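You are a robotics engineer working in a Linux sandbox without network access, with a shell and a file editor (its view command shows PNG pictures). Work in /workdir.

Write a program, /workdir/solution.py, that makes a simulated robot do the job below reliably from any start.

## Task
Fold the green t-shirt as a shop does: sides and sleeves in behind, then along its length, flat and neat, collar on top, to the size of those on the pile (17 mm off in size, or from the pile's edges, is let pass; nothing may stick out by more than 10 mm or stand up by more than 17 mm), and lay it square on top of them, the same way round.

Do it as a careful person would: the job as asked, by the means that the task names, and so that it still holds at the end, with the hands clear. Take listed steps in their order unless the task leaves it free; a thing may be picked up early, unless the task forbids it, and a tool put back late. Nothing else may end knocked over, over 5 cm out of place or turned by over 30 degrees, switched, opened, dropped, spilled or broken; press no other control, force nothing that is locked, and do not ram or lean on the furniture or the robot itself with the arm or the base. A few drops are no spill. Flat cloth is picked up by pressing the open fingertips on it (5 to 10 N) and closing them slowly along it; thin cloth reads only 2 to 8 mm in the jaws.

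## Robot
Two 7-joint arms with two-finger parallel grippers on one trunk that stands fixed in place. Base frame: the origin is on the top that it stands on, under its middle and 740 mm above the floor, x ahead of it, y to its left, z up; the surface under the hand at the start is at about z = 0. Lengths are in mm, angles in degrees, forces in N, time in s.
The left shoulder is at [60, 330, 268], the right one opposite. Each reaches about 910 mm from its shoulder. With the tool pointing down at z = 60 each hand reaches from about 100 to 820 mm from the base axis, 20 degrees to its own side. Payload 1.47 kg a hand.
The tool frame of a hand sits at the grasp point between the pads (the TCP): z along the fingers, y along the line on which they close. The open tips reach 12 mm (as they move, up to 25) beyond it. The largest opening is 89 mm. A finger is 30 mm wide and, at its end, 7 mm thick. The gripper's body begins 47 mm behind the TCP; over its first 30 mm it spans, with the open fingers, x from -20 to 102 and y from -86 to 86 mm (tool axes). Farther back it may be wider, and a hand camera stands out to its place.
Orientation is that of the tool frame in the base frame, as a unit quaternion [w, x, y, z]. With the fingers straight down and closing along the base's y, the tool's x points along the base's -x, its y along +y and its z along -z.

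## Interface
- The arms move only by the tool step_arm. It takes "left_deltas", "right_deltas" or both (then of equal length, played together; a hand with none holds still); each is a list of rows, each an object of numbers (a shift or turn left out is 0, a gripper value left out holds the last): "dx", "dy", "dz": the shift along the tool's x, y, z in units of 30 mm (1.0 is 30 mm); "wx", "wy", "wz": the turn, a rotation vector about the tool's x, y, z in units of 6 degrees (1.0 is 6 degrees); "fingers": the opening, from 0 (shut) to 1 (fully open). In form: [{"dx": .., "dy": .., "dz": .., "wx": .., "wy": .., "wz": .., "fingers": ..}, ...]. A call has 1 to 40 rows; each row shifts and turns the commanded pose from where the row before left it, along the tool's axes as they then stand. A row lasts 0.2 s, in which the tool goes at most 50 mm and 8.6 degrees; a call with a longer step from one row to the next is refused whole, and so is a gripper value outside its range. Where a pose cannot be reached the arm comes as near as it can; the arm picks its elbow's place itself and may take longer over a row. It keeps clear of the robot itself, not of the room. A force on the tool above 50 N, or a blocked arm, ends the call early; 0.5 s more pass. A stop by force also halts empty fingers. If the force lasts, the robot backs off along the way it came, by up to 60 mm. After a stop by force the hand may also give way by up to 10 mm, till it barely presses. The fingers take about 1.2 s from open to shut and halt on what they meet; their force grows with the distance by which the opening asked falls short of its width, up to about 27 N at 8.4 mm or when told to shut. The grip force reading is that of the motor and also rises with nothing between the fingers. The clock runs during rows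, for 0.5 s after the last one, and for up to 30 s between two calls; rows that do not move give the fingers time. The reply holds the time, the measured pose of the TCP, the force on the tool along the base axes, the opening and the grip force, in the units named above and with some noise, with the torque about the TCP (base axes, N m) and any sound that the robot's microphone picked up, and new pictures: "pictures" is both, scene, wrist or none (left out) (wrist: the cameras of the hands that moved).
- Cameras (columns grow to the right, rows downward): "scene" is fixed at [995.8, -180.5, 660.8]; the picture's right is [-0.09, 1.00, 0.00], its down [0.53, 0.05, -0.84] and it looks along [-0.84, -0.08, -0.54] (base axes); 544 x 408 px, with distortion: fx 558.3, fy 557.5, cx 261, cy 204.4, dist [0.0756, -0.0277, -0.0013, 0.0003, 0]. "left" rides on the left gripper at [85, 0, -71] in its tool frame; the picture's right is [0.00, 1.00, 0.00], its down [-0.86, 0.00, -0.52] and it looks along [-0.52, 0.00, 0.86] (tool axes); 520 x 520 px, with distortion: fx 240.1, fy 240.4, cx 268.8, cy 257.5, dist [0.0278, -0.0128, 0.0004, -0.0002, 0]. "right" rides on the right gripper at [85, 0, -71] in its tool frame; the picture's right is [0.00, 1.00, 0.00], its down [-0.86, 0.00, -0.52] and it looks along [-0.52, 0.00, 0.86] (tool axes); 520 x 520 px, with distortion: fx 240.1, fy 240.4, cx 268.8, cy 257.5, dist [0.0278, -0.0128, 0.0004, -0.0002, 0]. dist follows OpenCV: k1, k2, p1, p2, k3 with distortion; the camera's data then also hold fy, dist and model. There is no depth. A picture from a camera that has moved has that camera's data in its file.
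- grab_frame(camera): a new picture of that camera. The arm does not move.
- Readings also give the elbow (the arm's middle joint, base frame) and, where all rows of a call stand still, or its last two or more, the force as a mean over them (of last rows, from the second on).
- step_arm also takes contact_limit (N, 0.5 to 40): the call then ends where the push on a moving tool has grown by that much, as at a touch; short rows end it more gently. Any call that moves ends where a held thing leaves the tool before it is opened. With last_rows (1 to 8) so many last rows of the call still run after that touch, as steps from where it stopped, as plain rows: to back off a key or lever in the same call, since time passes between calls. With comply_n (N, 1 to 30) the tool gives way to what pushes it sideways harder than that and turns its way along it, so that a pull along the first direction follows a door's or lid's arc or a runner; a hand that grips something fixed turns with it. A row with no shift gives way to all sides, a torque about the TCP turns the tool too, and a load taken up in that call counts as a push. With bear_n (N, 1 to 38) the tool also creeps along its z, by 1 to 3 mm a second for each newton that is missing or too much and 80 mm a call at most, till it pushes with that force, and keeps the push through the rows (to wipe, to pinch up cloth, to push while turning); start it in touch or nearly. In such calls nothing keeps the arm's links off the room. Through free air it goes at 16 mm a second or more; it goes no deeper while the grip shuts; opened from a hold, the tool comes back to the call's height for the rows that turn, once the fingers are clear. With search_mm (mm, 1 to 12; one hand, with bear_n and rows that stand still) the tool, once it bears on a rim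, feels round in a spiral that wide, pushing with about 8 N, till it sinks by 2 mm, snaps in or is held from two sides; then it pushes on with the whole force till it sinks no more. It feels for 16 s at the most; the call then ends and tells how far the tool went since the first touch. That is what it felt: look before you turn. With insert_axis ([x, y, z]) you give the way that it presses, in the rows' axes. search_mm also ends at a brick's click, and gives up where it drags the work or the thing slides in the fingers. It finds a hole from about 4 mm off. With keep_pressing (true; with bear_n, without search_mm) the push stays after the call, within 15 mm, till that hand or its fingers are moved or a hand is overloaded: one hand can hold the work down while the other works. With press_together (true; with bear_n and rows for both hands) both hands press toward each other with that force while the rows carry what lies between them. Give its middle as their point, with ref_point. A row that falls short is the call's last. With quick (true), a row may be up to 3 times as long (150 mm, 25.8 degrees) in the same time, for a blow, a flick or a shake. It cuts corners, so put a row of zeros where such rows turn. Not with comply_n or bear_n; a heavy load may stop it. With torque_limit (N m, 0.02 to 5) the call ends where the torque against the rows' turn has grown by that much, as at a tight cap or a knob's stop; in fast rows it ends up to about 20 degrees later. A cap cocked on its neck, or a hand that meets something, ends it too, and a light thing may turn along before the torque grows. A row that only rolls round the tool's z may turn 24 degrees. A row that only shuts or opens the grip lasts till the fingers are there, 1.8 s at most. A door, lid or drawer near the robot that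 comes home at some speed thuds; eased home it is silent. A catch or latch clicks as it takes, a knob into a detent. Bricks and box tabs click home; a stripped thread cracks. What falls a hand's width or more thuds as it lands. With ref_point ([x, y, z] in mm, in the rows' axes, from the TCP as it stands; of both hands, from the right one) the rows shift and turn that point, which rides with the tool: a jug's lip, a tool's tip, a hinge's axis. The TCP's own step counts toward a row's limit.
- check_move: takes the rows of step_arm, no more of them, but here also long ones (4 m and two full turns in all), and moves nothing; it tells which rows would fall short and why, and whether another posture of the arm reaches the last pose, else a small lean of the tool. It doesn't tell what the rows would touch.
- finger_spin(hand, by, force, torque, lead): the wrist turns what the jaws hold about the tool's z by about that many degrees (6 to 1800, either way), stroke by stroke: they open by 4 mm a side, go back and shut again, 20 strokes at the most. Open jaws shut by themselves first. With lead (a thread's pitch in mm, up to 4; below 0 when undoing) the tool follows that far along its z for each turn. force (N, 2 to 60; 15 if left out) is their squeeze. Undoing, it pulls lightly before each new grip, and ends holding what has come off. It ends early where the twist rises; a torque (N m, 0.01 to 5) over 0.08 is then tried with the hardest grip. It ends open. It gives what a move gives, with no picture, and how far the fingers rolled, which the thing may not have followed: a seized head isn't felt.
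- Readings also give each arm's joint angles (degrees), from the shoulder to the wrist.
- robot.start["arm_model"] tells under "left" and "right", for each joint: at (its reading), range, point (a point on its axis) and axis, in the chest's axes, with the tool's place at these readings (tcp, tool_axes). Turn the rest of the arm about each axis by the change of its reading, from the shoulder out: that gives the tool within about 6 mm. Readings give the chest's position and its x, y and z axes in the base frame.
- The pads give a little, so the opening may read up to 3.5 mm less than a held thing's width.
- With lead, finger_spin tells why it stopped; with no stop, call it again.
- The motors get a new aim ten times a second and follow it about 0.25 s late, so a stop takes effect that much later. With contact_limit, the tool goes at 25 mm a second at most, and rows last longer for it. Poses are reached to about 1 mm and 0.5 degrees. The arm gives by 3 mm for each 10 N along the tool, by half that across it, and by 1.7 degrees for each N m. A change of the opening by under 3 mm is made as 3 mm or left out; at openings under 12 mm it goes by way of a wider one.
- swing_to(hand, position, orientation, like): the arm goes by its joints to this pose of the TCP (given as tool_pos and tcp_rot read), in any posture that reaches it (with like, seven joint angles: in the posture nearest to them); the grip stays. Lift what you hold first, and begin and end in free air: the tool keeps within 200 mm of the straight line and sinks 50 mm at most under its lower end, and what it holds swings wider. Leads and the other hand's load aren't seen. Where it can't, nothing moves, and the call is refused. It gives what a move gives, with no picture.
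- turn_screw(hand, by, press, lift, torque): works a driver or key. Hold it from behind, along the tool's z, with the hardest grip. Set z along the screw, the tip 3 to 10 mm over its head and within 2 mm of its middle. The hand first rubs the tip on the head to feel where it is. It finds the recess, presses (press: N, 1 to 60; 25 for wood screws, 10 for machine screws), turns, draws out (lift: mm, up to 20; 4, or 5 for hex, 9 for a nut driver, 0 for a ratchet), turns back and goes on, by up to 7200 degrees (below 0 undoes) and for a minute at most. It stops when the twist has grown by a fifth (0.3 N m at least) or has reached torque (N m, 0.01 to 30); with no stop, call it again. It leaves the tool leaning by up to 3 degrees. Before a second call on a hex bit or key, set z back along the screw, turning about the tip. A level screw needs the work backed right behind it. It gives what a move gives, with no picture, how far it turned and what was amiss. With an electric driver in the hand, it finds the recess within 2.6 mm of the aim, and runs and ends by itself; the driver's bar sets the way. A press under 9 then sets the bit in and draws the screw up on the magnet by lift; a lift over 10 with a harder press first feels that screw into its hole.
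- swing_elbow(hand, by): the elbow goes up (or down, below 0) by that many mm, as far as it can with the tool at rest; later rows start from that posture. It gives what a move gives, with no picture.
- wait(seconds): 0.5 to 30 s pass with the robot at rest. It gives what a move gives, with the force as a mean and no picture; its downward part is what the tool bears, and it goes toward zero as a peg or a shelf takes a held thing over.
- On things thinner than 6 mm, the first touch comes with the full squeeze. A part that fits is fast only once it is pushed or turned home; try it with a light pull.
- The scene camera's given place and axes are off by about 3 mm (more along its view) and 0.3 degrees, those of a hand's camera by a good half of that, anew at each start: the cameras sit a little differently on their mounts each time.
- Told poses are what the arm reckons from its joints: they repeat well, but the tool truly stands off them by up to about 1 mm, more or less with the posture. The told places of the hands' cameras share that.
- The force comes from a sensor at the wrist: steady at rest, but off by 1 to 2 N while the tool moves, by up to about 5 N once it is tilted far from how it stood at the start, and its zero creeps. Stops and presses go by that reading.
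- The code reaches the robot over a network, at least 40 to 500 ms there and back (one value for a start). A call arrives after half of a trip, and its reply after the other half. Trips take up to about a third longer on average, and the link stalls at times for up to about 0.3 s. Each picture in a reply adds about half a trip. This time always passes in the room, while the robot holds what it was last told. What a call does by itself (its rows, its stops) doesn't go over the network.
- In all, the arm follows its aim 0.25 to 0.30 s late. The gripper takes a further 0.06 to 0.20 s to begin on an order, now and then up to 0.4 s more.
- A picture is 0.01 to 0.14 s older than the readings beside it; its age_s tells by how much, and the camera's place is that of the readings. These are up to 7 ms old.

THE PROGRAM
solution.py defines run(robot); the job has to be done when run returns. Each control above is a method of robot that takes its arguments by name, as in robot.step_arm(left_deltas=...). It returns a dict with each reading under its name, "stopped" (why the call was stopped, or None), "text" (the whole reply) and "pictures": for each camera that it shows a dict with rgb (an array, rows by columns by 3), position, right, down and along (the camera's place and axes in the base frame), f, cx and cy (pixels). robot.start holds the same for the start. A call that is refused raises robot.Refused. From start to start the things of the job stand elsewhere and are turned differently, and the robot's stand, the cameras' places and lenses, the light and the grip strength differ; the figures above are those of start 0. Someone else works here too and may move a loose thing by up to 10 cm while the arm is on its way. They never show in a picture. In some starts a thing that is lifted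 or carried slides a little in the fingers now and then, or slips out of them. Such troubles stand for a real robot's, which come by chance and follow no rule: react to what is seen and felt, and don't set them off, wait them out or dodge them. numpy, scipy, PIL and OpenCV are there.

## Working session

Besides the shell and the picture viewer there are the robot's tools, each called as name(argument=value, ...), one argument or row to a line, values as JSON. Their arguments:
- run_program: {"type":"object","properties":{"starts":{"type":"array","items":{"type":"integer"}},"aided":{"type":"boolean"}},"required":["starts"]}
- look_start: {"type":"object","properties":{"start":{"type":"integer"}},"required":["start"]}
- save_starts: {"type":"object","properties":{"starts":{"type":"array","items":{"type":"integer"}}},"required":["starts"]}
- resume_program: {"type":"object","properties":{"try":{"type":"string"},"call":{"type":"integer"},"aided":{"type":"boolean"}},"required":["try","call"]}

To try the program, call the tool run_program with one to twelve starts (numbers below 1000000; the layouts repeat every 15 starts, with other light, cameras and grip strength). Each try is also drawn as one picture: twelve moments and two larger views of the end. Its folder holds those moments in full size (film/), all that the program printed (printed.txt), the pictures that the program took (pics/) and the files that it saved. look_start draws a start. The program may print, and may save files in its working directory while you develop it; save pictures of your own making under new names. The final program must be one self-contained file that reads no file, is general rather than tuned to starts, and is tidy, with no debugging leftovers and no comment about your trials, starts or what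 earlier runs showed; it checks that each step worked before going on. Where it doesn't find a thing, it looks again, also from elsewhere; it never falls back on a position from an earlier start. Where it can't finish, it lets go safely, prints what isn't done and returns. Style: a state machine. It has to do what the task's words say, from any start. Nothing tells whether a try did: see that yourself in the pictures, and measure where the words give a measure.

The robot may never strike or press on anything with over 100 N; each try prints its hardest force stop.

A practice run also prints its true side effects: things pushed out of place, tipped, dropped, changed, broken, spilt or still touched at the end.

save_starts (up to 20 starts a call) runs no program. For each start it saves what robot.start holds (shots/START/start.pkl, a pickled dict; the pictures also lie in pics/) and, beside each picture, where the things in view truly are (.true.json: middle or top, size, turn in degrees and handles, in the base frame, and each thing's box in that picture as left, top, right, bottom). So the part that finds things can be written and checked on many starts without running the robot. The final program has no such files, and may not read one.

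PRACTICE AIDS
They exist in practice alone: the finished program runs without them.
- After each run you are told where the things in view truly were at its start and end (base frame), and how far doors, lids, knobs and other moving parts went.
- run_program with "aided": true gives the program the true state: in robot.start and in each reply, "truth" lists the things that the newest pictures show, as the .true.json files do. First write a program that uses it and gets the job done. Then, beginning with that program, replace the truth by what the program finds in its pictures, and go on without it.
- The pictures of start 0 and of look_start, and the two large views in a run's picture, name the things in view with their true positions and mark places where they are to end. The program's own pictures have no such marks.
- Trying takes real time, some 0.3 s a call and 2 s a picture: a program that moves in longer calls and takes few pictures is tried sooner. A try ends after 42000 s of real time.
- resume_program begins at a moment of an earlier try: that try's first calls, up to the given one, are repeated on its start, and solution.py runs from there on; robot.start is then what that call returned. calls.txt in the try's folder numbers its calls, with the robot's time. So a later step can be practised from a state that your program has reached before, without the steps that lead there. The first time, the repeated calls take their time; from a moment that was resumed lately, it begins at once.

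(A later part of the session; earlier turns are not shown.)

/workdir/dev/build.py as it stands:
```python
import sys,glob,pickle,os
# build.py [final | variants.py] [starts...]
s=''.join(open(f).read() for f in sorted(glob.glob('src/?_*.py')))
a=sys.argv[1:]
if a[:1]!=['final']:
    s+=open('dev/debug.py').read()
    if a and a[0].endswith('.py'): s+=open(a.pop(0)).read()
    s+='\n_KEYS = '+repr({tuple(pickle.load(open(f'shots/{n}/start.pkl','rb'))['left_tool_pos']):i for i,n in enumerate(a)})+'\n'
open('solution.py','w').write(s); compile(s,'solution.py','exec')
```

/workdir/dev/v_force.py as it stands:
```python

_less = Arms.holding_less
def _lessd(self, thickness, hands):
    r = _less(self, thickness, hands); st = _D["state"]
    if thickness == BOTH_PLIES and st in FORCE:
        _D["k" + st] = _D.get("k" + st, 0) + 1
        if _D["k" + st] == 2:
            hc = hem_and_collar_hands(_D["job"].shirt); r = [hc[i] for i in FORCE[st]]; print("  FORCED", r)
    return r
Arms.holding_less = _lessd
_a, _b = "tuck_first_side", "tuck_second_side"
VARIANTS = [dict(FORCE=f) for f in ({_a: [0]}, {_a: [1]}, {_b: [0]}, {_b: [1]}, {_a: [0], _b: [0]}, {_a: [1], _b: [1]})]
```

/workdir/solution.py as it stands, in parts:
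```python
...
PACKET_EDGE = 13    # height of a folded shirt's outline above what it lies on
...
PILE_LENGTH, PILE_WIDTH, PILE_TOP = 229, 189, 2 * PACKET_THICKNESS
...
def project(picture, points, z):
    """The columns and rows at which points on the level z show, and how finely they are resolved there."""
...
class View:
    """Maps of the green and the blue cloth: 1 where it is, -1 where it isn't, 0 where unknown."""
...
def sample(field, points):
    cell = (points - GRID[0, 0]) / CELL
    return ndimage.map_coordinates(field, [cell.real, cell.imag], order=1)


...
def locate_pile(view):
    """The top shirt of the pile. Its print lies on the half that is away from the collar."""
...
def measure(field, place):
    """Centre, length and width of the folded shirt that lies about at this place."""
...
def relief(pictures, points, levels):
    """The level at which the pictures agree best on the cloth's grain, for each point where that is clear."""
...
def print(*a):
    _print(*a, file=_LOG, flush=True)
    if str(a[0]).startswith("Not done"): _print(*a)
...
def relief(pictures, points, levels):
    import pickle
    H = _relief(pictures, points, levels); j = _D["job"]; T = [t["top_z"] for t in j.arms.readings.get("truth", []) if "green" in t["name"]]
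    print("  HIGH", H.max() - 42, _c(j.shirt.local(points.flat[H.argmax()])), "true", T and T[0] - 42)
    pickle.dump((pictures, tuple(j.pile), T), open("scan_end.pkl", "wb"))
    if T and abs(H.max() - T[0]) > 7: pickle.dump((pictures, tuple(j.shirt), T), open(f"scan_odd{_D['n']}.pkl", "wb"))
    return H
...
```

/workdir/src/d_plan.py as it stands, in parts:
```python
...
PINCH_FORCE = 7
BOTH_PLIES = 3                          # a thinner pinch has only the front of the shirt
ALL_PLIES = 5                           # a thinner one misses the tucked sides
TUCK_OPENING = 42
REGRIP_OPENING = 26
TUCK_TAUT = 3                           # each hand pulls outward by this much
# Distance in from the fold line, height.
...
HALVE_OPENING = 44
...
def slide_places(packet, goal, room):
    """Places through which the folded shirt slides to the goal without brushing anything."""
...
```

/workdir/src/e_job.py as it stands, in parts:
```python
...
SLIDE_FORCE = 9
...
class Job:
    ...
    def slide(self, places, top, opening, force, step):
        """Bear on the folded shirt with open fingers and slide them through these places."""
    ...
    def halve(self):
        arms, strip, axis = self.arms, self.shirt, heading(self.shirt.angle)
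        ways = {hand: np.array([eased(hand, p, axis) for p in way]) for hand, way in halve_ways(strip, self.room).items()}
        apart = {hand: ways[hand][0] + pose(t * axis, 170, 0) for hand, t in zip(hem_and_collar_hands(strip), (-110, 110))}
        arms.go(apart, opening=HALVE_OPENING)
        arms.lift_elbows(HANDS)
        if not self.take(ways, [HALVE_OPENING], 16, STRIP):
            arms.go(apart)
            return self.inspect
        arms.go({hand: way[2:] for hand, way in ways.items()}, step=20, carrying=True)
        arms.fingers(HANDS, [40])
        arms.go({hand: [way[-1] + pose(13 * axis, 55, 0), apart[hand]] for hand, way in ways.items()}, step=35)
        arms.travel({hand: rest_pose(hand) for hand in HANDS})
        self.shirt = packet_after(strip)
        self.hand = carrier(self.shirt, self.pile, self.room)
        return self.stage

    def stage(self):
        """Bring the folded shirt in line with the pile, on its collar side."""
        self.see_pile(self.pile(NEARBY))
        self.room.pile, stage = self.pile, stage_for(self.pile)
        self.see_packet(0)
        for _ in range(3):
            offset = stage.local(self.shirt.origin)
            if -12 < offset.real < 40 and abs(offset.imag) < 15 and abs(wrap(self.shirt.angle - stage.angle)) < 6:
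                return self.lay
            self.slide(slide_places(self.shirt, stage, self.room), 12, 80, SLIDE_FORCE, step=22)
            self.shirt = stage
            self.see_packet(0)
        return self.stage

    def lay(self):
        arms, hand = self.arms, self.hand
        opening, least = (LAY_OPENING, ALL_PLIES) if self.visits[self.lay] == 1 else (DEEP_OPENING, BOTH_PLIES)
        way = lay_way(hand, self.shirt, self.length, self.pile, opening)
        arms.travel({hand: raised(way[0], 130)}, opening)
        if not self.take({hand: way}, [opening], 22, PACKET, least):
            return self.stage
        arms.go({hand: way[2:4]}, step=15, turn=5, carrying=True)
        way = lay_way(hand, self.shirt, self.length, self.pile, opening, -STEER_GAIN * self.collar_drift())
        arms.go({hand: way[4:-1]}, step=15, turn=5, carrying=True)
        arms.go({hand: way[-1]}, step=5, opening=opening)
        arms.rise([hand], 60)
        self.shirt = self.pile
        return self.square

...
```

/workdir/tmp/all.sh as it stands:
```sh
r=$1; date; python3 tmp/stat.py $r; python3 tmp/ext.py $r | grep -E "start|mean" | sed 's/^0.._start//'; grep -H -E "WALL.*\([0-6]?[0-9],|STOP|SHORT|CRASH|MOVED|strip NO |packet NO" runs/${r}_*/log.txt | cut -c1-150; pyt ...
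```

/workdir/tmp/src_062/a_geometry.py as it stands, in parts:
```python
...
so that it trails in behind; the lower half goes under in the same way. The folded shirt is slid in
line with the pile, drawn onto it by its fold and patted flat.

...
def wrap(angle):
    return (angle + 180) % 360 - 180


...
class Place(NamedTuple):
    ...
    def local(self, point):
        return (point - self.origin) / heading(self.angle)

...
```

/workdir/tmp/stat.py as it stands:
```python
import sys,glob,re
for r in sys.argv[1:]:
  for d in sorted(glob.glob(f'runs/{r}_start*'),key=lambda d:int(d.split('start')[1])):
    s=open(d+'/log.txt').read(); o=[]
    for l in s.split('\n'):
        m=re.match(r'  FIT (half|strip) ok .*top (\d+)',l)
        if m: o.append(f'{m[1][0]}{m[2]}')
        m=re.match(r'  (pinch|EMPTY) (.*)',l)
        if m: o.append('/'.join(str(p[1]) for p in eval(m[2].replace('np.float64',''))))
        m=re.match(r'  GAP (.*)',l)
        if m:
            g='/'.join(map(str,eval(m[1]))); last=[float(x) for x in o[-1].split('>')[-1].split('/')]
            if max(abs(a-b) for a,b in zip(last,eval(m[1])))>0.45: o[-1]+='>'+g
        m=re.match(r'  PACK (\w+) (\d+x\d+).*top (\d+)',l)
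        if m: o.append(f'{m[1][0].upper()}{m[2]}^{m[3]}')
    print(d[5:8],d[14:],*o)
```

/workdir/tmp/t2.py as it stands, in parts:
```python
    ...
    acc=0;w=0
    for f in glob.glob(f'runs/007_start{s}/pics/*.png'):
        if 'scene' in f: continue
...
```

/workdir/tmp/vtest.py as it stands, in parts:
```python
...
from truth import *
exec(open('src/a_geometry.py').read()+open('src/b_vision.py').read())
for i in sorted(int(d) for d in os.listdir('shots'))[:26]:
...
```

save_starts(
  starts=[340,341,342,343,344,345,346,347,348,349,350,353],
)

```text
shots/340: start.pkl, pics/000_scene.true.json, pics/000_right.true.json, pics/000_left.true.json
shots/341: start.pkl, pics/000_scene.true.json, pics/000_right.true.json, pics/000_left.true.json
shots/342: start.pkl, pics/000_scene.true.json, pics/000_right.true.json, pics/000_left.true.json
shots/343: start.pkl, pics/000_scene.true.json, pics/000_right.true.json, pics/000_left.true.json
shots/344: start.pkl, pics/000_scene.true.json, pics/000_right.true.json, pics/000_left.true.json
shots/345: start.pkl, pics/000_scene.true.json, pics/000_right.true.json, pics/000_left.true.json
shots/346: start.pkl, pics/000_scene.true.json, pics/000_right.true.json, pics/000_left.true.json
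shots/347: start.pkl, pics/000_scene.true.json, pics/000_right.true.json, pics/000_left.true.json
shots/348: start.pkl, pics/000_scene.true.json, pics/000_right.true.json, pics/000_left.true.json
shots/349: start.pkl, pics/000_scene.true.json, pics/000_right.true.json, pics/000_left.true.json
shots/350: start.pkl, pics/000_scene.true.json, pics/000_right.true.json, pics/000_left.true.json
shots/353: start.pkl, pics/000_scene.true.json, pics/000_right.true.json, pics/000_left.true.json
```

```bash
cd /workdir && python3 dev/build.py dev/v_force.py 340 341 342 343 344 345 346 347 348 349 350 353
```

```text
(no output)
```

run_program(
  starts=[340,341,342,343,344,345,346,347,348,349,350,353],
  aided=true,
)

```text
start 340: the program ran to its end; ended at 411 s after 272 calls; force stops 0; side effects: none; picture: runs/065_start340/film.png
truly, at the start (base frame, mm): green t-shirt middle [315.0, 102.0, 2.0], its own corners (two of the hem, then the upper outer ends) [[159.0, -137.0, 2.0], [492.0, -121.0, 2.0], [561.0, 228.0, 3.0], [57.0, 205.0, 3.0]], the middle of its top edge [305.0, 305.0, 2.0], 100% lying open; folded blue t-shirt middle [241.0, 507.0, 31.0], turned -66.0 degrees; folded yellow t-shirt middle [254.0, 503.0, 10.0], turned -69.0 degrees
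truly, at the end (base frame, mm): green t-shirt middle [233.0, 500.0, 52.0], its own corners (two of the hem, then the upper outer ends) [[301.0, 574.0, 51.0], [345.0, 497.0, 43.0], [267.0, 575.0, 51.0], [286.0, 464.0, 58.0]], the middle of its top edge [336.0, 537.0, 43.0], 27% lying open; folded blue t-shirt middle [242.0, 508.0, 31.0], turned -66.0 degrees; folded yellow t-shirt middle [254.0, 503.0, 10.0], turned -69.0 degrees

start 341: the program ran to its end; ended at 359 s after 239 calls; force stops 0; side effects: none; picture: runs/065_start341/film.png
truly, at the start (base frame, mm): green t-shirt middle [267.0, 66.0, 2.0], its own corners (two of the hem, then the upper outer ends) [[78.0, -147.0, 2.0], [409.0, -181.0, 2.0], [529.0, 155.0, 3.0], [27.0, 206.0, 3.0]], the middle of its top edge [287.0, 268.0, 2.0], 100% lying open
truly, at the end (base frame, mm): green t-shirt middle [104.0, 531.0, 52.0], its own corners (two of the hem, then the upper outer ends) [[200.0, 522.0, 52.0], [193.0, 486.0, 52.0], [168.0, 579.0, 51.0], [131.0, 458.0, 55.0]], the middle of its top edge [210.0, 497.0, 45.0], 27% lying open; folded yellow t-shirt middle [112.0, 519.0, 10.0], turned -112.0 degrees

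start 342: the program ran to its end; ended at 239 s after 165 calls; force stops 0; side effects: none; picture: runs/065_start342/film.png
truly, at the start (base frame, mm): green t-shirt middle [282.0, -143.0, 2.0], its own corners (two of the hem, then the upper outer ends) [[223.0, 136.0, 2.0], [-2.0, -110.0, 2.0], [197.0, -406.0, 3.0], [536.0, -33.0, 3.0]], the middle of its top edge [432.0, -279.0, 2.0], 100% lying open; folded blue t-shirt middle [579.0, -417.0, 31.0], turned 122.0 degrees; folded yellow t-shirt middle [565.0, -414.0, 10.0], turned 119.0 degrees
truly, at the end (base frame, mm): green t-shirt middle [588.0, -409.0, 53.0], its own corners (two of the hem, then the upper outer ends) [[521.0, -499.0, 49.0], [511.0, -458.0, 57.0], [585.0, -482.0, 55.0], [515.0, -415.0, 51.0]], the middle of its top edge [493.0, -453.0, 48.0], 27% lying open; folded blue t-shirt middle [580.0, -417.0, 31.0], turned 122.0 degrees; folded yellow t-shirt middle [565.0, -414.0, 10.0], turned 119.0 degrees

start 343: the program ran to its end; ended at 436 s after 266 calls; force stops 0; side effects: none; picture: runs/065_start343/film.png
truly, at the start (base frame, mm): green t-shirt middle [233.0, 21.0, 2.0], its own corners (two of the hem, then the upper outer ends) [[34.0, -184.0, 2.0], [364.0, -232.0, 2.0], [499.0, 98.0, 3.0], [0.0, 171.0, 3.0]], the middle of its top edge [263.0, 222.0, 2.0], 100% lying open; folded blue t-shirt middle [246.0, 481.0, 31.0], turned -92.0 degrees; folded yellow t-shirt middle [256.0, 470.0, 10.0], turned -95.0 degrees
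truly, at the end (base frame, mm): green t-shirt middle [240.0, 484.0, 53.0], its own corners (two of the hem, then the upper outer ends) [[336.0, 504.0, 53.0], [339.0, 477.0, 54.0], [284.0, 536.0, 51.0], [275.0, 413.0, 56.0]], the middle of its top edge [351.0, 485.0, 49.0], 26% lying open; folded blue t-shirt middle [247.0, 482.0, 31.0], turned -93.0 degrees; folded yellow t-shirt middle [256.0, 470.0, 10.0], turned -95.0 degrees

start 344: the program ran to its end; ended at 413 s after 235 calls; force stops 0; side effects: none; picture: runs/065_start344/film.png
truly, at the start (base frame, mm): green t-shirt middle [310.0, 92.0, 2.0], its own corners (two of the hem, then the upper outer ends) [[195.0, -169.0, 2.0], [520.0, -100.0, 2.0], [533.0, 256.0, 3.0], [39.0, 152.0, 3.0]], the middle of its top edge [268.0, 290.0, 2.0], 100% lying open
truly, at the end (base frame, mm): green t-shirt middle [111.0, 561.0, 52.0], its own corners (two of the hem, then the upper outer ends) [[207.0, 558.0, 52.0], [209.0, 535.0, 49.0], [169.0, 617.0, 51.0], [151.0, 494.0, 55.0]], the middle of its top edge [220.0, 543.0, 47.0], 27% lying open; folded yellow t-shirt middle [124.0, 546.0, 10.0], turned -103.0 degrees

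start 345: the program ran to its end; ended at 391 s after 247 calls; force stops 0; side effects: none; picture: runs/065_start345/film.png
truly, at the start (base frame, mm): green t-shirt middle [301.0, -170.0, 2.0], its own corners (two of the hem, then the upper outer ends) [[220.0, 103.0, 2.0], [16.0, -160.0, 2.0], [238.0, -440.0, 3.0], [546.0, -40.0, 3.0]], the middle of its top edge [462.0, -294.0, 2.0], 100% lying open; folded blue t-shirt middle [634.0, -519.0, 31.0], turned 125.0 degrees; folded yellow t-shirt middle [618.0, -514.0, 10.0], turned 123.0 degrees
truly, at the end (base frame, mm): green t-shirt middle [643.0, -513.0, 52.0], its own corners (two of the hem, then the upper outer ends) [[594.0, -584.0, 53.0], [567.0, -564.0, 51.0], [648.0, -585.0, 55.0], [583.0, -523.0, 51.0]], the middle of its top edge [543.0, -572.0, 43.0], 29% lying open; folded blue t-shirt middle [636.0, -517.0, 31.0], turned 124.0 degrees; folded yellow t-shirt middle [618.0, -514.0, 10.0], turned 122.0 degrees

start 346: the program ran to its end; ended at 300 s after 198 calls; force stops 0; side effects: none; picture: runs/065_start346/film.png
truly, at the start (base frame, mm): green t-shirt middle [266.0, 61.0, 2.0], its own corners (two of the hem, then the upper outer ends) [[60.0, -136.0, 2.0], [387.0, -197.0, 2.0], [535.0, 127.0, 3.0], [39.0, 220.0, 3.0]], the middle of its top edge [303.0, 260.0, 2.0], 100% lying open; folded blue t-shirt middle [65.0, 541.0, 31.0], turned -67.0 degrees; folded yellow t-shirt middle [77.0, 537.0, 10.0], turned -69.0 degrees
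truly, at the end (base frame, mm): green t-shirt middle [65.0, 540.0, 52.0], its own corners (two of the hem, then the upper outer ends) [[142.0, 598.0, 52.0], [154.0, 577.0, 49.0], [91.0, 616.0, 51.0], [132.0, 504.0, 55.0]], the middle of its top edge [168.0, 582.0, 43.0], 27% lying open; folded blue t-shirt middle [65.0, 541.0, 31.0], turned -67.0 degrees; folded yellow t-shirt middle [77.0, 537.0, 10.0], turned -69.0 degrees

start 347: the program ran to its end; ended at 355 s after 231 calls; force stops 0; side effects: none; picture: runs/065_start347/film.png
truly, at the start (base frame, mm): green t-shirt middle [276.0, 42.0, 2.0], its own corners (two of the hem, then the upper outer ends) [[36.0, -112.0, 2.0], [346.0, -235.0, 2.0], [553.0, 55.0, 3.0], [84.0, 241.0, 3.0]], the middle of its top edge [351.0, 230.0, 2.0], 100% lying open; folded blue t-shirt middle [177.0, 552.0, 31.0], turned -61.0 degrees; folded yellow t-shirt middle [189.0, 547.0, 10.0], turned -63.0 degrees
truly, at the end (base frame, mm): green t-shirt middle [169.0, 545.0, 53.0], its own corners (two of the hem, then the upper outer ends) [[249.0, 597.0, 52.0], [261.0, 578.0, 53.0], [181.0, 625.0, 51.0], [235.0, 505.0, 56.0]], the middle of its top edge [263.0, 602.0, 46.0], 26% lying open; folded blue t-shirt middle [177.0, 553.0, 31.0], turned -61.0 degrees; folded yellow t-shirt middle [189.0, 547.0, 10.0], turned -63.0 degrees

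start 348: the program ran to its end; ended at 252 s after 167 calls; force stops 0; side effects: none; picture: runs/065_start348/film.png
truly, at the start (base frame, mm): green t-shirt middle [285.0, -150.0, 2.0], its own corners (two of the hem, then the upper outer ends) [[227.0, 130.0, 2.0], [2.0, -115.0, 2.0], [198.0, -413.0, 3.0], [540.0, -42.0, 3.0]], the middle of its top edge [434.0, -287.0, 2.0], 100% lying open; folded blue t-shirt middle [612.0, -399.0, 31.0], turned 129.0 degrees; folded yellow t-shirt middle [595.0, -395.0, 10.0], turned 126.0 degrees
truly, at the end (base frame, mm): green t-shirt middle [623.0, -392.0, 53.0], its own corners (two of the hem, then the upper outer ends) [[552.0, -464.0, 51.0], [544.0, -447.0, 55.0], [642.0, -465.0, 56.0], [543.0, -394.0, 51.0]], the middle of its top edge [531.0, -450.0, 52.0], 27% lying open; folded blue t-shirt middle [614.0, -398.0, 31.0], turned 129.0 degrees; folded yellow t-shirt middle [595.0, -395.0, 10.0], turned 126.0 degrees

start 349: the program ran to its end; ended at 254 s after 166 calls; force stops 0; side effects: none; picture: runs/065_start349/film.png
truly, at the start (base frame, mm): green t-shirt middle [271.0, -152.0, 2.0], its own corners (two of the hem, then the upper outer ends) [[193.0, 122.0, 2.0], [-14.0, -138.0, 2.0], [203.0, -421.0, 3.0], [517.0, -26.0, 3.0]], the middle of its top edge [429.0, -279.0, 2.0], 100% lying open
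truly, at the end (base frame, mm): green t-shirt middle [698.0, -421.0, 52.0], its own corners (two of the hem, then the upper outer ends) [[662.0, -505.0, 50.0], [652.0, -499.0, 53.0], [741.0, -490.0, 59.0], [639.0, -455.0, 51.0]], the middle of its top edge [631.0, -513.0, 43.0], 28% lying open; folded blue t-shirt middle [690.0, -433.0, 31.0], turned 149.0 degrees; folded yellow t-shirt middle [680.0, -443.0, 10.0], turned 147.0 degrees

start 350: the program ran to its end; ended at 394 s after 219 calls; force stops 0; side effects: none; picture: runs/065_start350/film.png
truly, at the start (base frame, mm): green t-shirt middle [308.0, 81.0, 2.0], its own corners (two of the hem, then the upper outer ends) [[149.0, -155.0, 2.0], [481.0, -145.0, 2.0], [556.0, 204.0, 3.0], [52.0, 188.0, 3.0]], the middle of its top edge [301.0, 284.0, 2.0], 100% lying open; folded blue t-shirt middle [194.0, 510.0, 31.0], turned -87.0 degrees; folded yellow t-shirt middle [207.0, 505.0, 10.0], turned -89.0 degrees
truly, at the end (base frame, mm): green t-shirt middle [182.0, 511.0, 52.0], its own corners (two of the hem, then the upper outer ends) [[282.0, 563.0, 51.0], [282.0, 518.0, 50.0], [227.0, 574.0, 51.0], [211.0, 444.0, 56.0]], the middle of its top edge [293.0, 515.0, 51.0], 27% lying open; folded blue t-shirt middle [195.0, 511.0, 31.0], turned -87.0 degrees; folded yellow t-shirt middle [207.0, 505.0, 10.0], turned -89.0 degrees

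start 353: the program ran to its end; ended at 328 s after 194 calls; force stops 0; side effects: none; picture: runs/065_start353/film.png
truly, at the start (base frame, mm): green t-shirt middle [315.0, -214.0, 2.0], its own corners (two of the hem, then the upper outer ends) [[152.0, -449.0, 2.0], [485.0, -444.0, 3.0], [565.0, -96.0, 2.0], [61.0, -104.0, 3.0]], the middle of its top edge [312.0, -12.0, 2.0], 100% lying open; folded blue t-shirt middle [220.0, 115.0, 32.0], turned -119.0 degrees; folded yellow t-shirt middle [223.0, 108.0, 11.0], turned -122.0 degrees
truly, at the end (base frame, mm): green t-shirt middle [220.0, 119.0, 52.0], its own corners (two of the hem, then the upper outer ends) [[319.0, 104.0, 52.0], [308.0, 50.0, 50.0], [284.0, 147.0, 51.0], [234.0, 46.0, 55.0]], the middle of its top edge [313.0, 70.0, 49.0], 27% lying open; folded blue t-shirt middle [220.0, 115.0, 31.0], turned -120.0 degrees; folded yellow t-shirt middle [223.0, 108.0, 10.0], turned -122.0 degrees
```

```bash
cd /workdir && sh tmp/all.sh 064; for f in runs/064*/log.txt; do echo $(echo $f | cut -c15-17) $(head -1 $f | sed 's/tuck_//g; s/_side//g; s/.FORCE.: //') $(grep "strip ok" $f | cut -d' ' -f7-12,18-); done
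```

```text
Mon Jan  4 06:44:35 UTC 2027
0 mean nan sd nan
txt/workdir/tmp/ext.py:17: RuntimeWarning: Mean of empty slice.
  R=np.array(R); print(len(R),'mean',R.mean(0).round(1),'sd',R.std(0).round(1))
numpy/_core/_methods.py:144: RuntimeWarning: invalid value encountered in scalar divide
  ret = ret.dtype.type(ret / rcount)
numpy/_core/_methods.py:222: RuntimeWarning: Degrees of freedom <= 0 for slice
  ret = _var(a, axis=axis, dtype=dtype, out=out, ddof=ddof,
numpy/_core/_methods.py:180: RuntimeWarning: invalid value encountered in divide
  arrmean = um.true_divide(arrmean, div, out=arrmean,
numpy/_core/_methods.py:214: RuntimeWarning: invalid value encountered in scalar divide
  ret = ret.dtype.type(ret / rcount)
Traceback (most recent call last):
  File "/workdir/tmp/ext.py", line 18, in <module>
    for i,k in((5,'fold'),(6,'collar'),(1,'x')): c=np.polyfit(R[:,0],R[:,i],1); print(k,c.round(2),np.std(R[:,i]-np.polyval(c,R[:,0])).round(1))
                                                              ~^^^^^
IndexError: too many indices for array: array is 1-dimensional, but 2 were indexed
grep: runs/064_*/log.txt: No such file or directory
Traceback (most recent call last):
  File "/workdir/tmp/hm.py", line 36, in <module>
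    out+=[out[0]*0]*(-len(out)%6 if len(out)>6 else 0)
          ~~~^^^
IndexError: list index out of range
head: cannot open 'runs/064*/log.txt' for reading: No such file or directory
grep: runs/064*/log.txt: No such file or directory
```

```bash
cd /workdir && sh tmp/all.sh 065; for f in runs/065*/log.txt; do echo $(echo $f | cut -c15-17) $(head -1 $f | sed 's/tuck_//g; s/_side//g; s/.FORCE.: //') $(grep -c FORCED $f) $(grep "strip ok" $f | cut -d' ' -f7-12,17-); done
```

```text
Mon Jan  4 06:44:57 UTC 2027
065 340 4.1/4.4 5.5>4.8/4.4>4.8/3.7 h18 4.1/4.4 s24 4.8/6.7 F226x188^43 S231x187^42 4.8 S232x188^43 S232x187^42 7.8>7.0 L224x198^40 P226x199^28 E228x190^36 P228x196^27 E228x186^30
065 341 3.1/3.5 4.5>3.1/4.5 h18 4.5/4.5 s23 7.7/4.9>6.6/4.9 F224x182^37 S233x182^36 6.6 L228x180^34 P231x185^29 E232x186^29 P231x185^28 E232x185^28
065 342 3.8/4.5 h21 3.5/5.2 3.8 s24 5.6/8.0 F226x187^40 S226x183^40 6.6>5.9 L225x184^41 P224x192^32 E222x192^32
065 343 3.4/4.2>3.4/3.4 h22 4.2/4.2 4.6 s21 6.1/6.5>5.3/6.5 F224x182^40 S232x177^39 7.2 L229x182^33 P229x186^28 E229x185^28 P229x186^28 E229x186^28 P228x184^27 E226x184^27 P228x184^27 E227x183^27
065 344 4.0/4.0 5.6 h20 3.6/4.3 5.3 s24 6.9/5.0>6.3/5.0 F225x184^41 S235x183^37 7.3 L230x190^32 P230x194^27 E232x194^27
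065 345 4.0/4.3 4.3 h19 4.3/4.0 5.0>4.3/5.0 s23 6.5/6.8>5.8/6.5>4.3/6.8 F232x202^39 S229x196^36 4.3 S227x200^36 S228x199^36 7.2 L228x192^39 P230x194^30 E230x192^31 P231x194^27 E231x193^27 P231x194^28 E231x194^28
065 346 4.5/3.8 5.1 h20 4.5/5.1>3.8/5.1>4.5/5.1 s24 6.4/4.5>4.5/4.5 F227x186^37 S237x184^34 6.4>5.8 L230x188^30 D230x192^28 P230x194^26 E231x194^26
065 347 5.2/4.0>4.8/3.5>4.8/4.0 4.8 h18 4.5/5.2>4.0/4.8>4.5/4.8 s21 4.0/5.5 F223x179^39 S231x176^36 7.5 L230x180^35 D227x185^32 P229x186^26 E229x186^26
065 348 4.4/4.4 h21 3.6/4.0 4.4 s25 6.0/6.4>4.8/6.4 F223x180^40 S228x178^39 7.2>5.2 L228x188^32 P226x190^28 E225x190^28
065 349 3.6/5.6 h22 4.0/4.3 6.3>4.0/5.9 s23 6.9/5.9>6.3/5.0 F228x191^36 S230x189^34 6.3>5.6 L225x192^35 P226x193^27 E226x192^27
065 350 4.0/4.0 4.0 h19 3.5/4.5>3.5/4.0 4.5>4.0/4.0 s22 7.2/7.7>6.7/7.7 F224x182^38 S229x178^36 6.7 L226x190^31 P227x194^27 E226x193^27 P227x193^27 E227x193^27
065 353 4.1/4.1 4.9>4.1/4.3 h19 4.3/4.1 4.3 s24 6.1/6.4>5.2/6.1 F219x189^37 S226x188^34 7.2>6.7 L225x198^41 P225x198^29 E225x195^29
340 drift -21.0  fold   0 collar  -2 right   0 left  -4 | mid fold   2 mid collar   0 rect angle 1.4
341 drift   1.5  fold   4 collar   8 right   6 left   2 | mid fold  -1 mid collar   4 rect angle 2.8
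342 drift -43.5  fold  -2 collar -10 right  -4 left  -4 | mid fold  -6 mid collar  -4 rect angle -2.4
343 drift  -1.5  fold   4 collar   2 right   4 left  -4 | mid fold   2 mid collar   0 rect angle 0.0
344 drift   4.5  fold   2 collar   4 right  -0 left   2 | mid fold   1 mid collar   1 rect angle 1.1
345 drift -16.5  fold  -2 collar   2 right  -2 left   4 | mid fold  -5 mid collar   4 rect angle 1.6
346 drift -10.5  fold   6 collar   6 right  -4 left  -2 | mid fold  -2 mid collar  -4 rect angle 0.0
347 drift  -1.5  fold   0 collar  -2 right  -2 left  -6 | mid fold   0 mid collar  -4 rect angle 1.1
348 drift  -7.5  fold  -2 collar  -8 right   0 left   0 | mid fold  -2 mid collar   0 rect angle -0.5
349 drift -25.5  fold  -2 collar  -6 right   6 left   8 | mid fold  -1 mid collar   6 rect angle 0.0
350 drift -16.5  fold   0 collar  -4 right   0 left   4 | mid fold   4 mid collar   2 rect angle -0.5
353 drift  13.5  fold   6 collar   4 right   2 left   4 | mid fold  -2 mid collar   3 rect angle 2.2
12 mean [-10.4   1.3  -0.7   0.5   0.2  -0.8   0.8   0.6] sd [14.8  3.2  5.4  3.3  4.1  2.9  3.2  1.4]
runs/065_start342/log.txt:  WALL stage (64, [-16, -35, -22])
340 {{'first': [0]}} 1 0.99/0.00 -79/78 -78/78 -78/79 -79/81 -83/81 (433,-8) top 24
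341 {{'first': [1]}} 1 1.00/0.00 -78/78 -78/77 -79/79 -82/82 -84/83 (432,-3) top 23
342 {{'second': [0]}} 1 1.00/0.00 -78/81 -81/80 -82/82 -83/81 -82/86 (433,-7) top 24
343 {{'second': [1]}} 1 0.99/0.01 -71/79 -79/79 -82/82 -87/84 -87/87 (431,6) top 21
344 {{'first': [0], 'second': [0]}} 2 0.99/0.00 -77/77 -78/78 -80/80 -83/83 -86/85 (433,-3) top 24
345 {{'first': [1], 'second': [1]}} 2 0.95/0.03 -80/79 -82/83 -85/86 -86/90 -88/100 (432,-13) top 23
346 {{'first': [0]}} 1 0.99/0.00 -78/77 -77/76 -79/79 -81/81 -83/82 (431,-5) top 24
347 {{'first': [1]}} 1 0.99/0.00 -76/80 -79/77 -81/78 -81/80 -83/83 (430,4) top 21
348 {{'second': [0]}} 1 0.99/0.00 -77/80 -80/79 -81/78 -80/81 -77/83 (433,-2) top 25
349 {{'second': [1]}} 1 0.98/0.01 -79/77 -80/80 -83/84 -85/86 -88/93 (431,-11) top 23
350 {{'first': [0], 'second': [0]}} 2 0.99/0.00 -80/78 -80/81 -80/80 -81/79 -85/81 (433,1) top 22
353 {{'first': [1], 'second': [1]}} 2 0.98/0.01 -77/80 -80/79 -81/82 -85/84 -90/86 (427,3) top 24
```

View /workdir/tmp/a.png

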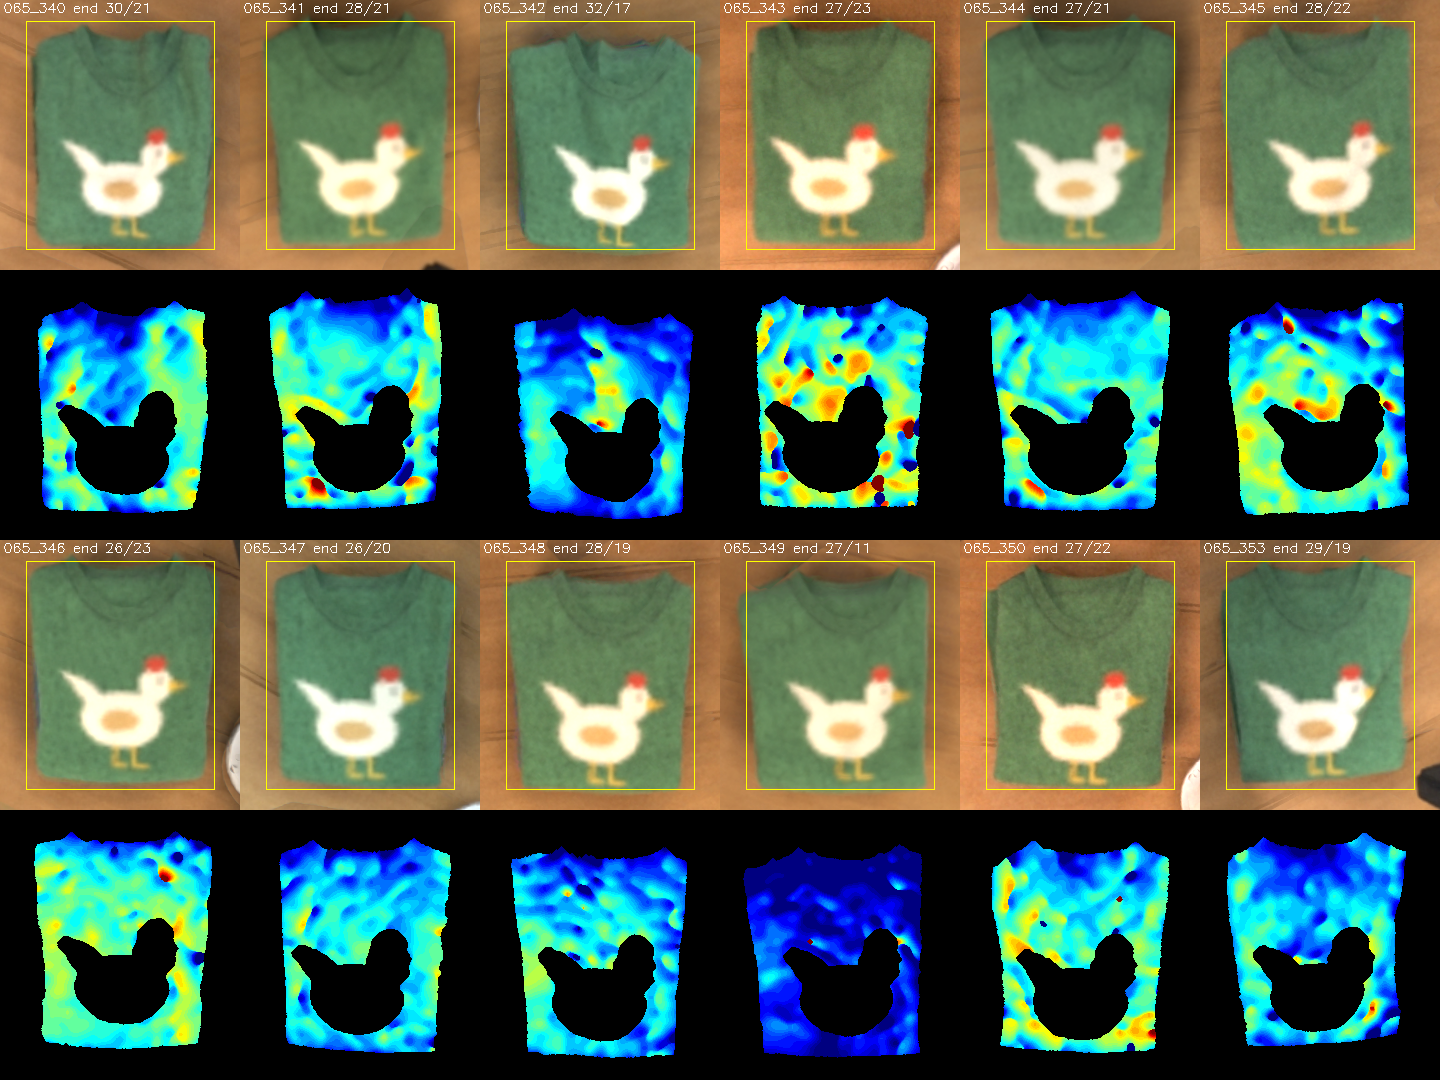

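```bash
cd /workdir && python3 - <<'E'
p='src/e_job.py'; s=open(p).read()
old=s[s.index("        for _ in range(3):\n            offset = stage"):s.index("    def lay(self)")]
s=s.replace(old,'''        offset = stage.local(self.shirt.origin)
        if -12 < offset.real < 40 and abs(offset.imag) < 15 and abs(wrap(self.shirt.angle - stage.angle)) < 6:
            return self.lay
        self.slide(slide_places(self.shirt, stage, self.room), 12, 80, SLIDE_FORCE, step=22)
        self.shirt = stage
        return self.stage

''')
s=s.replace("[HALVE_OPENING], 16","[HALVE_OPENING, REGRIP_OPENING], 16")
open(p,'w').write(s)
p='src/d_plan.py'; s=open(p).read()
s=s.replace("BOTH_PLIES = 3                          #","BOTH_PLIES = 3.3                        #")
s=s.replace("TUCK_OPENING = 42\nREGRIP_OPENING = 26\n","REGRIP_OPENING = 26                     # just astride the pleat that a pinch has raised\nTUCK_OPENING = 42\n")
open(p,'w').write(s)
p='src/a_geometry.py'; s=open(p).read()
s=s.replace("line with the pile, drawn onto it by its fold and patted flat.","line with the pile, drawn onto it by its fold, squared up, patted flat and measured.")
open(p,'w').write(s)
E
python3 dev/build.py final; python3 - <<'E'
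import ast,re
s=open('/workdir/solution.py').read(); t=ast.parse(s)
names=set()
for n in ast.walk(t):
    if isinstance(n,(ast.FunctionDef,ast.ClassDef)): names.add(n.name)
    if isinstance(n,ast.Name) and isinstance(n.ctx,ast.Store): names.add(n.id)
    if isinstance(n,ast.alias): names.add(n.asname or n.name)
    if isinstance(n,ast.arg): names.add(n.arg)
print('unused',[n for n in names if len(re.findall(r'\b'+n+r'\b',s))<2]); print(len(s.split('\n')), max(map(len,s.split('\n'))))
E
cat tmp/ext.py; cat tmp/hm.py | head -40; ls runs/065_start348; ls runs/065_start348/pics | tail -12; cat runs/065_start348/pics/$(ls runs/065_start348/pics | grep -v true | grep json | tail -1) | tr -d ' \n' | cut -c1-500; grep -h HIGH runs/06[015]*/log.txt | awk '{print $2-$5}' | sort -n | tr '\n' ' '
```

```text
unused ['run', '__call__']
1020 135
import sys,re,glob
exec(''.join(open(f).read() for f in sorted(glob.glob('src/[ab]_*.py'))))
R=[]
for run in sys.argv[1:]:
  for f in sorted(glob.glob(f'runs/{run}_*/top_end.png')):
    im=cv2.imread(f)[...,::-1].astype('f'); yel=(im[...,0]>250)&(im[...,1]>250)&(im[...,2]<5)
    im=cv2.inpaint(im.astype(np.uint8),yel.astype(np.uint8),2,cv2.INPAINT_NS).astype('f')
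    g=colours(im,np.ones(im.shape[:2],bool))[0]; g=ndimage.binary_fill_holes(ndimage.binary_opening(g,iterations=2))
    L=(np.arange(160,-160,-1)[:,None]+1j*np.arange(150,-150,-1))[g]
    s=open(f.replace('top_end.png','log.txt')).read(); d=re.findall(r'DRIFT (\S+)',s)
    if not d: continue
    mid=lambda a,b:(lambda y:(y.max()+y.min())/2)(L.imag[(L.real>a)&(L.real<b)])
    r=cv2.minAreaRect(np.column_stack([L.real,L.imag]).astype('f')); ang=(r[2]+45)%90-45
    row=[float(d[-1]),L.real.min()+114.5,L.real.max()-114.5,L.imag.min()+94.5,L.imag.max()-94.5,mid(-100,-80),mid(60,90),ang]
    R.append(row)
    if max(map(abs,row[1:5]))>10 or len(sys.argv)==2: print(f.split('/')[1],'drift %5.1f  fold %3.0f collar %3.0f right %3.0f left %3.0f | mid fold %3.0f mid collar %3.0f rect angle %.1f'%tuple(row))
R=np.array(R); print(len(R),'mean',R.mean(0).round(1),'sd',R.std(0).round(1))
for i,k in((5,'fold'),(6,'collar'),(1,'x')): c=np.polyfit(R[:,0],R[:,i],1); print(k,c.round(2),np.std(R[:,i]-np.polyval(c,R[:,0])).round(1))
import sys,glob,pickle,cv2,numpy as np
from scipy import ndimage
def warp(pic,P,z,img):
    r=np.stack([P.real,P.imag,np.full(P.shape,z)],-1)-pic['position']; d=r@pic['along']; x,y=r@pic['right']/d,r@pic['down']/d
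    k1,k2,p1,p2,k3=pic['dist']; r2=x*x+y*y; rad=1+k1*r2+k2*r2**2
    u=pic['cx']+pic['f']*(x*rad+2*p1*x*y+p2*(r2+2*x*x)); v=pic['cy']+pic['fy']*(y*rad+p1*(r2+2*y*y)+2*p2*x*y)
    return cv2.remap(img,u.astype('f'),v.astype('f'),cv2.INTER_LINEAR)
def hmap(f,base=42):
    pics,(o,a),T=pickle.load(open(f,'rb'))
    L=np.arange(135,-135,-1.)[:,None]+1j*np.arange(120,-120,-1.); P=o+L*np.exp(1j*np.radians(a))
    G=[];M=[]
    for p in pics:
        l=np.log(p['rgb'].astype('f')+4); g=l.mean(-1); g=cv2.GaussianBlur(g,(0,0),.8)-cv2.GaussianBlur(g,(0,0),2.2)
        G.append(g/np.sqrt(cv2.GaussianBlur(g*g,(0,0),4)+1e-5)); l=cv2.GaussianBlur(l,(0,0),1.5); dark=(2*l[...,1]-l[...,0]-l[...,2]<.3)
        M.append(1-cv2.dilate(dark.astype('f'),np.ones((7,7))))
    Z=np.arange(base-4,base+56,1.); C=[]
    for z in Z:
        m=[warp(p,P,z,k) for p,k in zip(pics,M)]; w=[warp(p,P,z,g)*k for p,g,k in zip(pics,G,m)]
        C.append(cv2.GaussianBlur(sum(w)**2-sum(x*x for x in w),(0,0),5)/(cv2.GaussianBlur(sum(m)**2-sum(x*x for x in m),(0,0),5)+2))
    C=ndimage.gaussian_filter1d(np.array(C),1,axis=0); H=ndimage.median_filter(Z[C.argmax(0)],7)-base
    im=np.median([warp(p,P,base+20,p['rgb']) for p in pics],0).astype('f'); l=np.log(im+4)
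    g=ndimage.binary_erosion(2*l[...,1]-l[...,0]-l[...,2]>.3,iterations=6)
    return H,g,im,T
if __name__=='__main__':
    out=[]
    for n in sys.argv[2:]:
      for d in sorted(glob.glob(f'runs/{n}*')):
        for tag in sys.argv[1].split(','):
            if not glob.glob(f'{d}/scan_{tag}.pkl'): continue
            base=0 if tag in('folded','staged') else 42
            H,g,im,T=hmap(f'{d}/scan_{tag}.pkl',base); q=np.percentile(H[g],[10,50,90,99])
            print(d[5:],tag,'true top',[t-base for t in T],'pct',q)
            c=cv2.applyColorMap(np.uint8(np.clip((H-8)/34*255,0,255)),cv2.COLORMAP_JET)*g[...,None]
            im=np.uint8(np.clip(im[...,::-1]*(125/np.median(im[...,1])),0,255)); cv2.rectangle(im,(26,21),(214,249),(0,255,255))
            cv2.putText(im,f'{d[5:8]}_{d[14:]} {tag} {T[0]-base if T else 0:.0f}/{q[1]:.0f}',(3,12),0,.45,(255,255,255)); out.append(np.vstack([im,c]))
    out+=[out[0]*0]*(-len(out)%6 if len(out)>6 else 0)
    cv2.imwrite('tmp/a.png',np.vstack([np.hstack(out[k:k+6]) for k in range(0,len(out),6)]))
calls.txt
film
film.png
log.txt
pics
printed.txt
scan_end.pkl
seq_01_open.png
seq_02_pile.png
seq_03_pile.png
seq_04_open.png
seq_05_half.png
seq_06_strip.png
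seq_07_pile.png
seq_08_folded.png
seq_09_staged.png
seq_10_drift.png
seq_11_laid.png
seq_12_patted.png
seq_13_end.png
solution.py
top_drift.png
top_end.png
top_folded.png
top_half.png
top_laid.png
top_open.png
top_patted.png
top_pile.png
top_staged.png
top_strip.png
139_right.json
139_right.png
189_right.json
189_right.png
192_right.json
192_right.png
194_right.json
194_right.png
196_right.json
196_right.png
198_right.json
198_right.png
{"position":[681.1,-459.2,429.4],"right":[-0.1138,-0.9935,-0.0054],"down":[-0.9814,0.1115,0.1564],"along":[-0.1548,0.0231,-0.9877],"f":240.1,"cx":268.8,"cy":257.5,"fy":240.4,"dist":[0.0278,-0.0128,0.0004,-0.0002,0],"model":"radial","age_s":0.03}
-9 -6.5 -5.5 -4.5 -4 -4 -3.5 -3 -3 -2.5 -2.5 -2 -2 -1.5 -1 -0.5 -0.5 0 0 0.5 0.5 1 1 1.5 1.5 1.5 1.5 1.5 2 2 2 2 2 2.5 2.5 2.5 3 3 3 3.5 4 4.5 4.5 4.5 4.5 5.5 8 
```

```bash
cd /workdir && cat > tmp/fin.py <<'E'
"""fin.py RUN: measure the end of unaided tries from the pictures that they took"""
import sys,json,glob
exec(''.join(open(f).read() for f in sorted(glob.glob('src/[ab]_*.py'))))
def load(f):
    p={k:(np.array(v) if isinstance(v,list) else v) for k,v in json.load(open(f[:-3]+'json')).items()}; p['rgb']=cv2.imread(f)[...,::-1]; return p
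out=[]
for d in sorted(glob.glob(f'runs/{sys.argv[1]}_*')):
    F=sorted(f for f in glob.glob(d+'/pics/*.png') if 'scene' not in f); P=[load(f) for f in F]
    said=open(d+'/printed.txt').read().strip()
    pile=None
    for p in P[-5::-1]:
        if p['along'][2]>-.97: continue
        q=locate_pile(View([p],PILE_TOP-6))
        if q and abs(q.origin-complex(*p['position'][:2]))<130: pile=q; break
    if pile is None: print(d,'no pile',said); continue
    g=View([P[-4]],PILE_TOP+PACKET_EDGE).green; pl,l,w=measure(g,pile); c=pile.local(pl.origin)
    L=np.arange(135,-135,-1.)[:,None]+1j*np.arange(120,-120,-1.)
    H=relief(P[-3:],pile(L),np.arange(0,60,1.5)+PILE_TOP)-PILE_TOP
    m=ndimage.binary_opening(sample(g,pile(L))>0,iterations=2); r=cv2.minAreaRect(np.column_stack([L[m].real,L[m].imag]).astype('f'))
    print(d[14:],f'size {l:.0f}x{w:.0f} (off {l-229:+.0f},{w-189:+.0f}) beyond the edges: fold {l/2-c.real-114.5:+.0f} collar {l/2+c.real-114.5:+.0f} left {w/2+c.imag-94.5:+.0f} right {w/2-c.imag-94.5:+.0f} turn {(r[2]+45)%90-45:+.1f} top {H.max():.0f} median {np.median(H[H>0]):.0f} pics {len(F)}',said)
    im=cv2.remap(P[-4]['rgb'].astype('f'),*project(P[-4],pile(L),PILE_TOP+PACKET_EDGE)[0],cv2.INTER_CUBIC)
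    im=np.uint8(np.clip(im[...,::-1]*(125/np.median(im[...,1])),0,255)).copy(); cv2.rectangle(im,(26,21),(214,249),(0,255,255)); cv2.putText(im,d[14:],(3,12),0,.45,(255,255,255)); out.append(im)
out+=[out[0]*0]*(-len(out)%6)
cv2.imwrite('tmp/a.png',np.vstack([np.hstack(out[k:k+6]) for k in range(0,len(out),6)]))
E
python3 tmp/fin.py 065 | head -3; python3 dev/build.py final; cp solution.py tmp/final_1.py
```

```text
340 size 227x185 (off -2,-4) beyond the edges: fold +0 collar -2 left -4 right -0 turn +1.4 top 27 median 20 pics 35 
341 size 234x186 (off +5,-3) beyond the edges: fold -3 collar +8 left +2 right -5 turn +2.3 top 30 median 21 pics 32 
342 size 224x192 (off -5,+3) beyond the edges: fold +4 collar -9 left -3 right +6 turn -3.1 top 26 median 16 pics 26 
```

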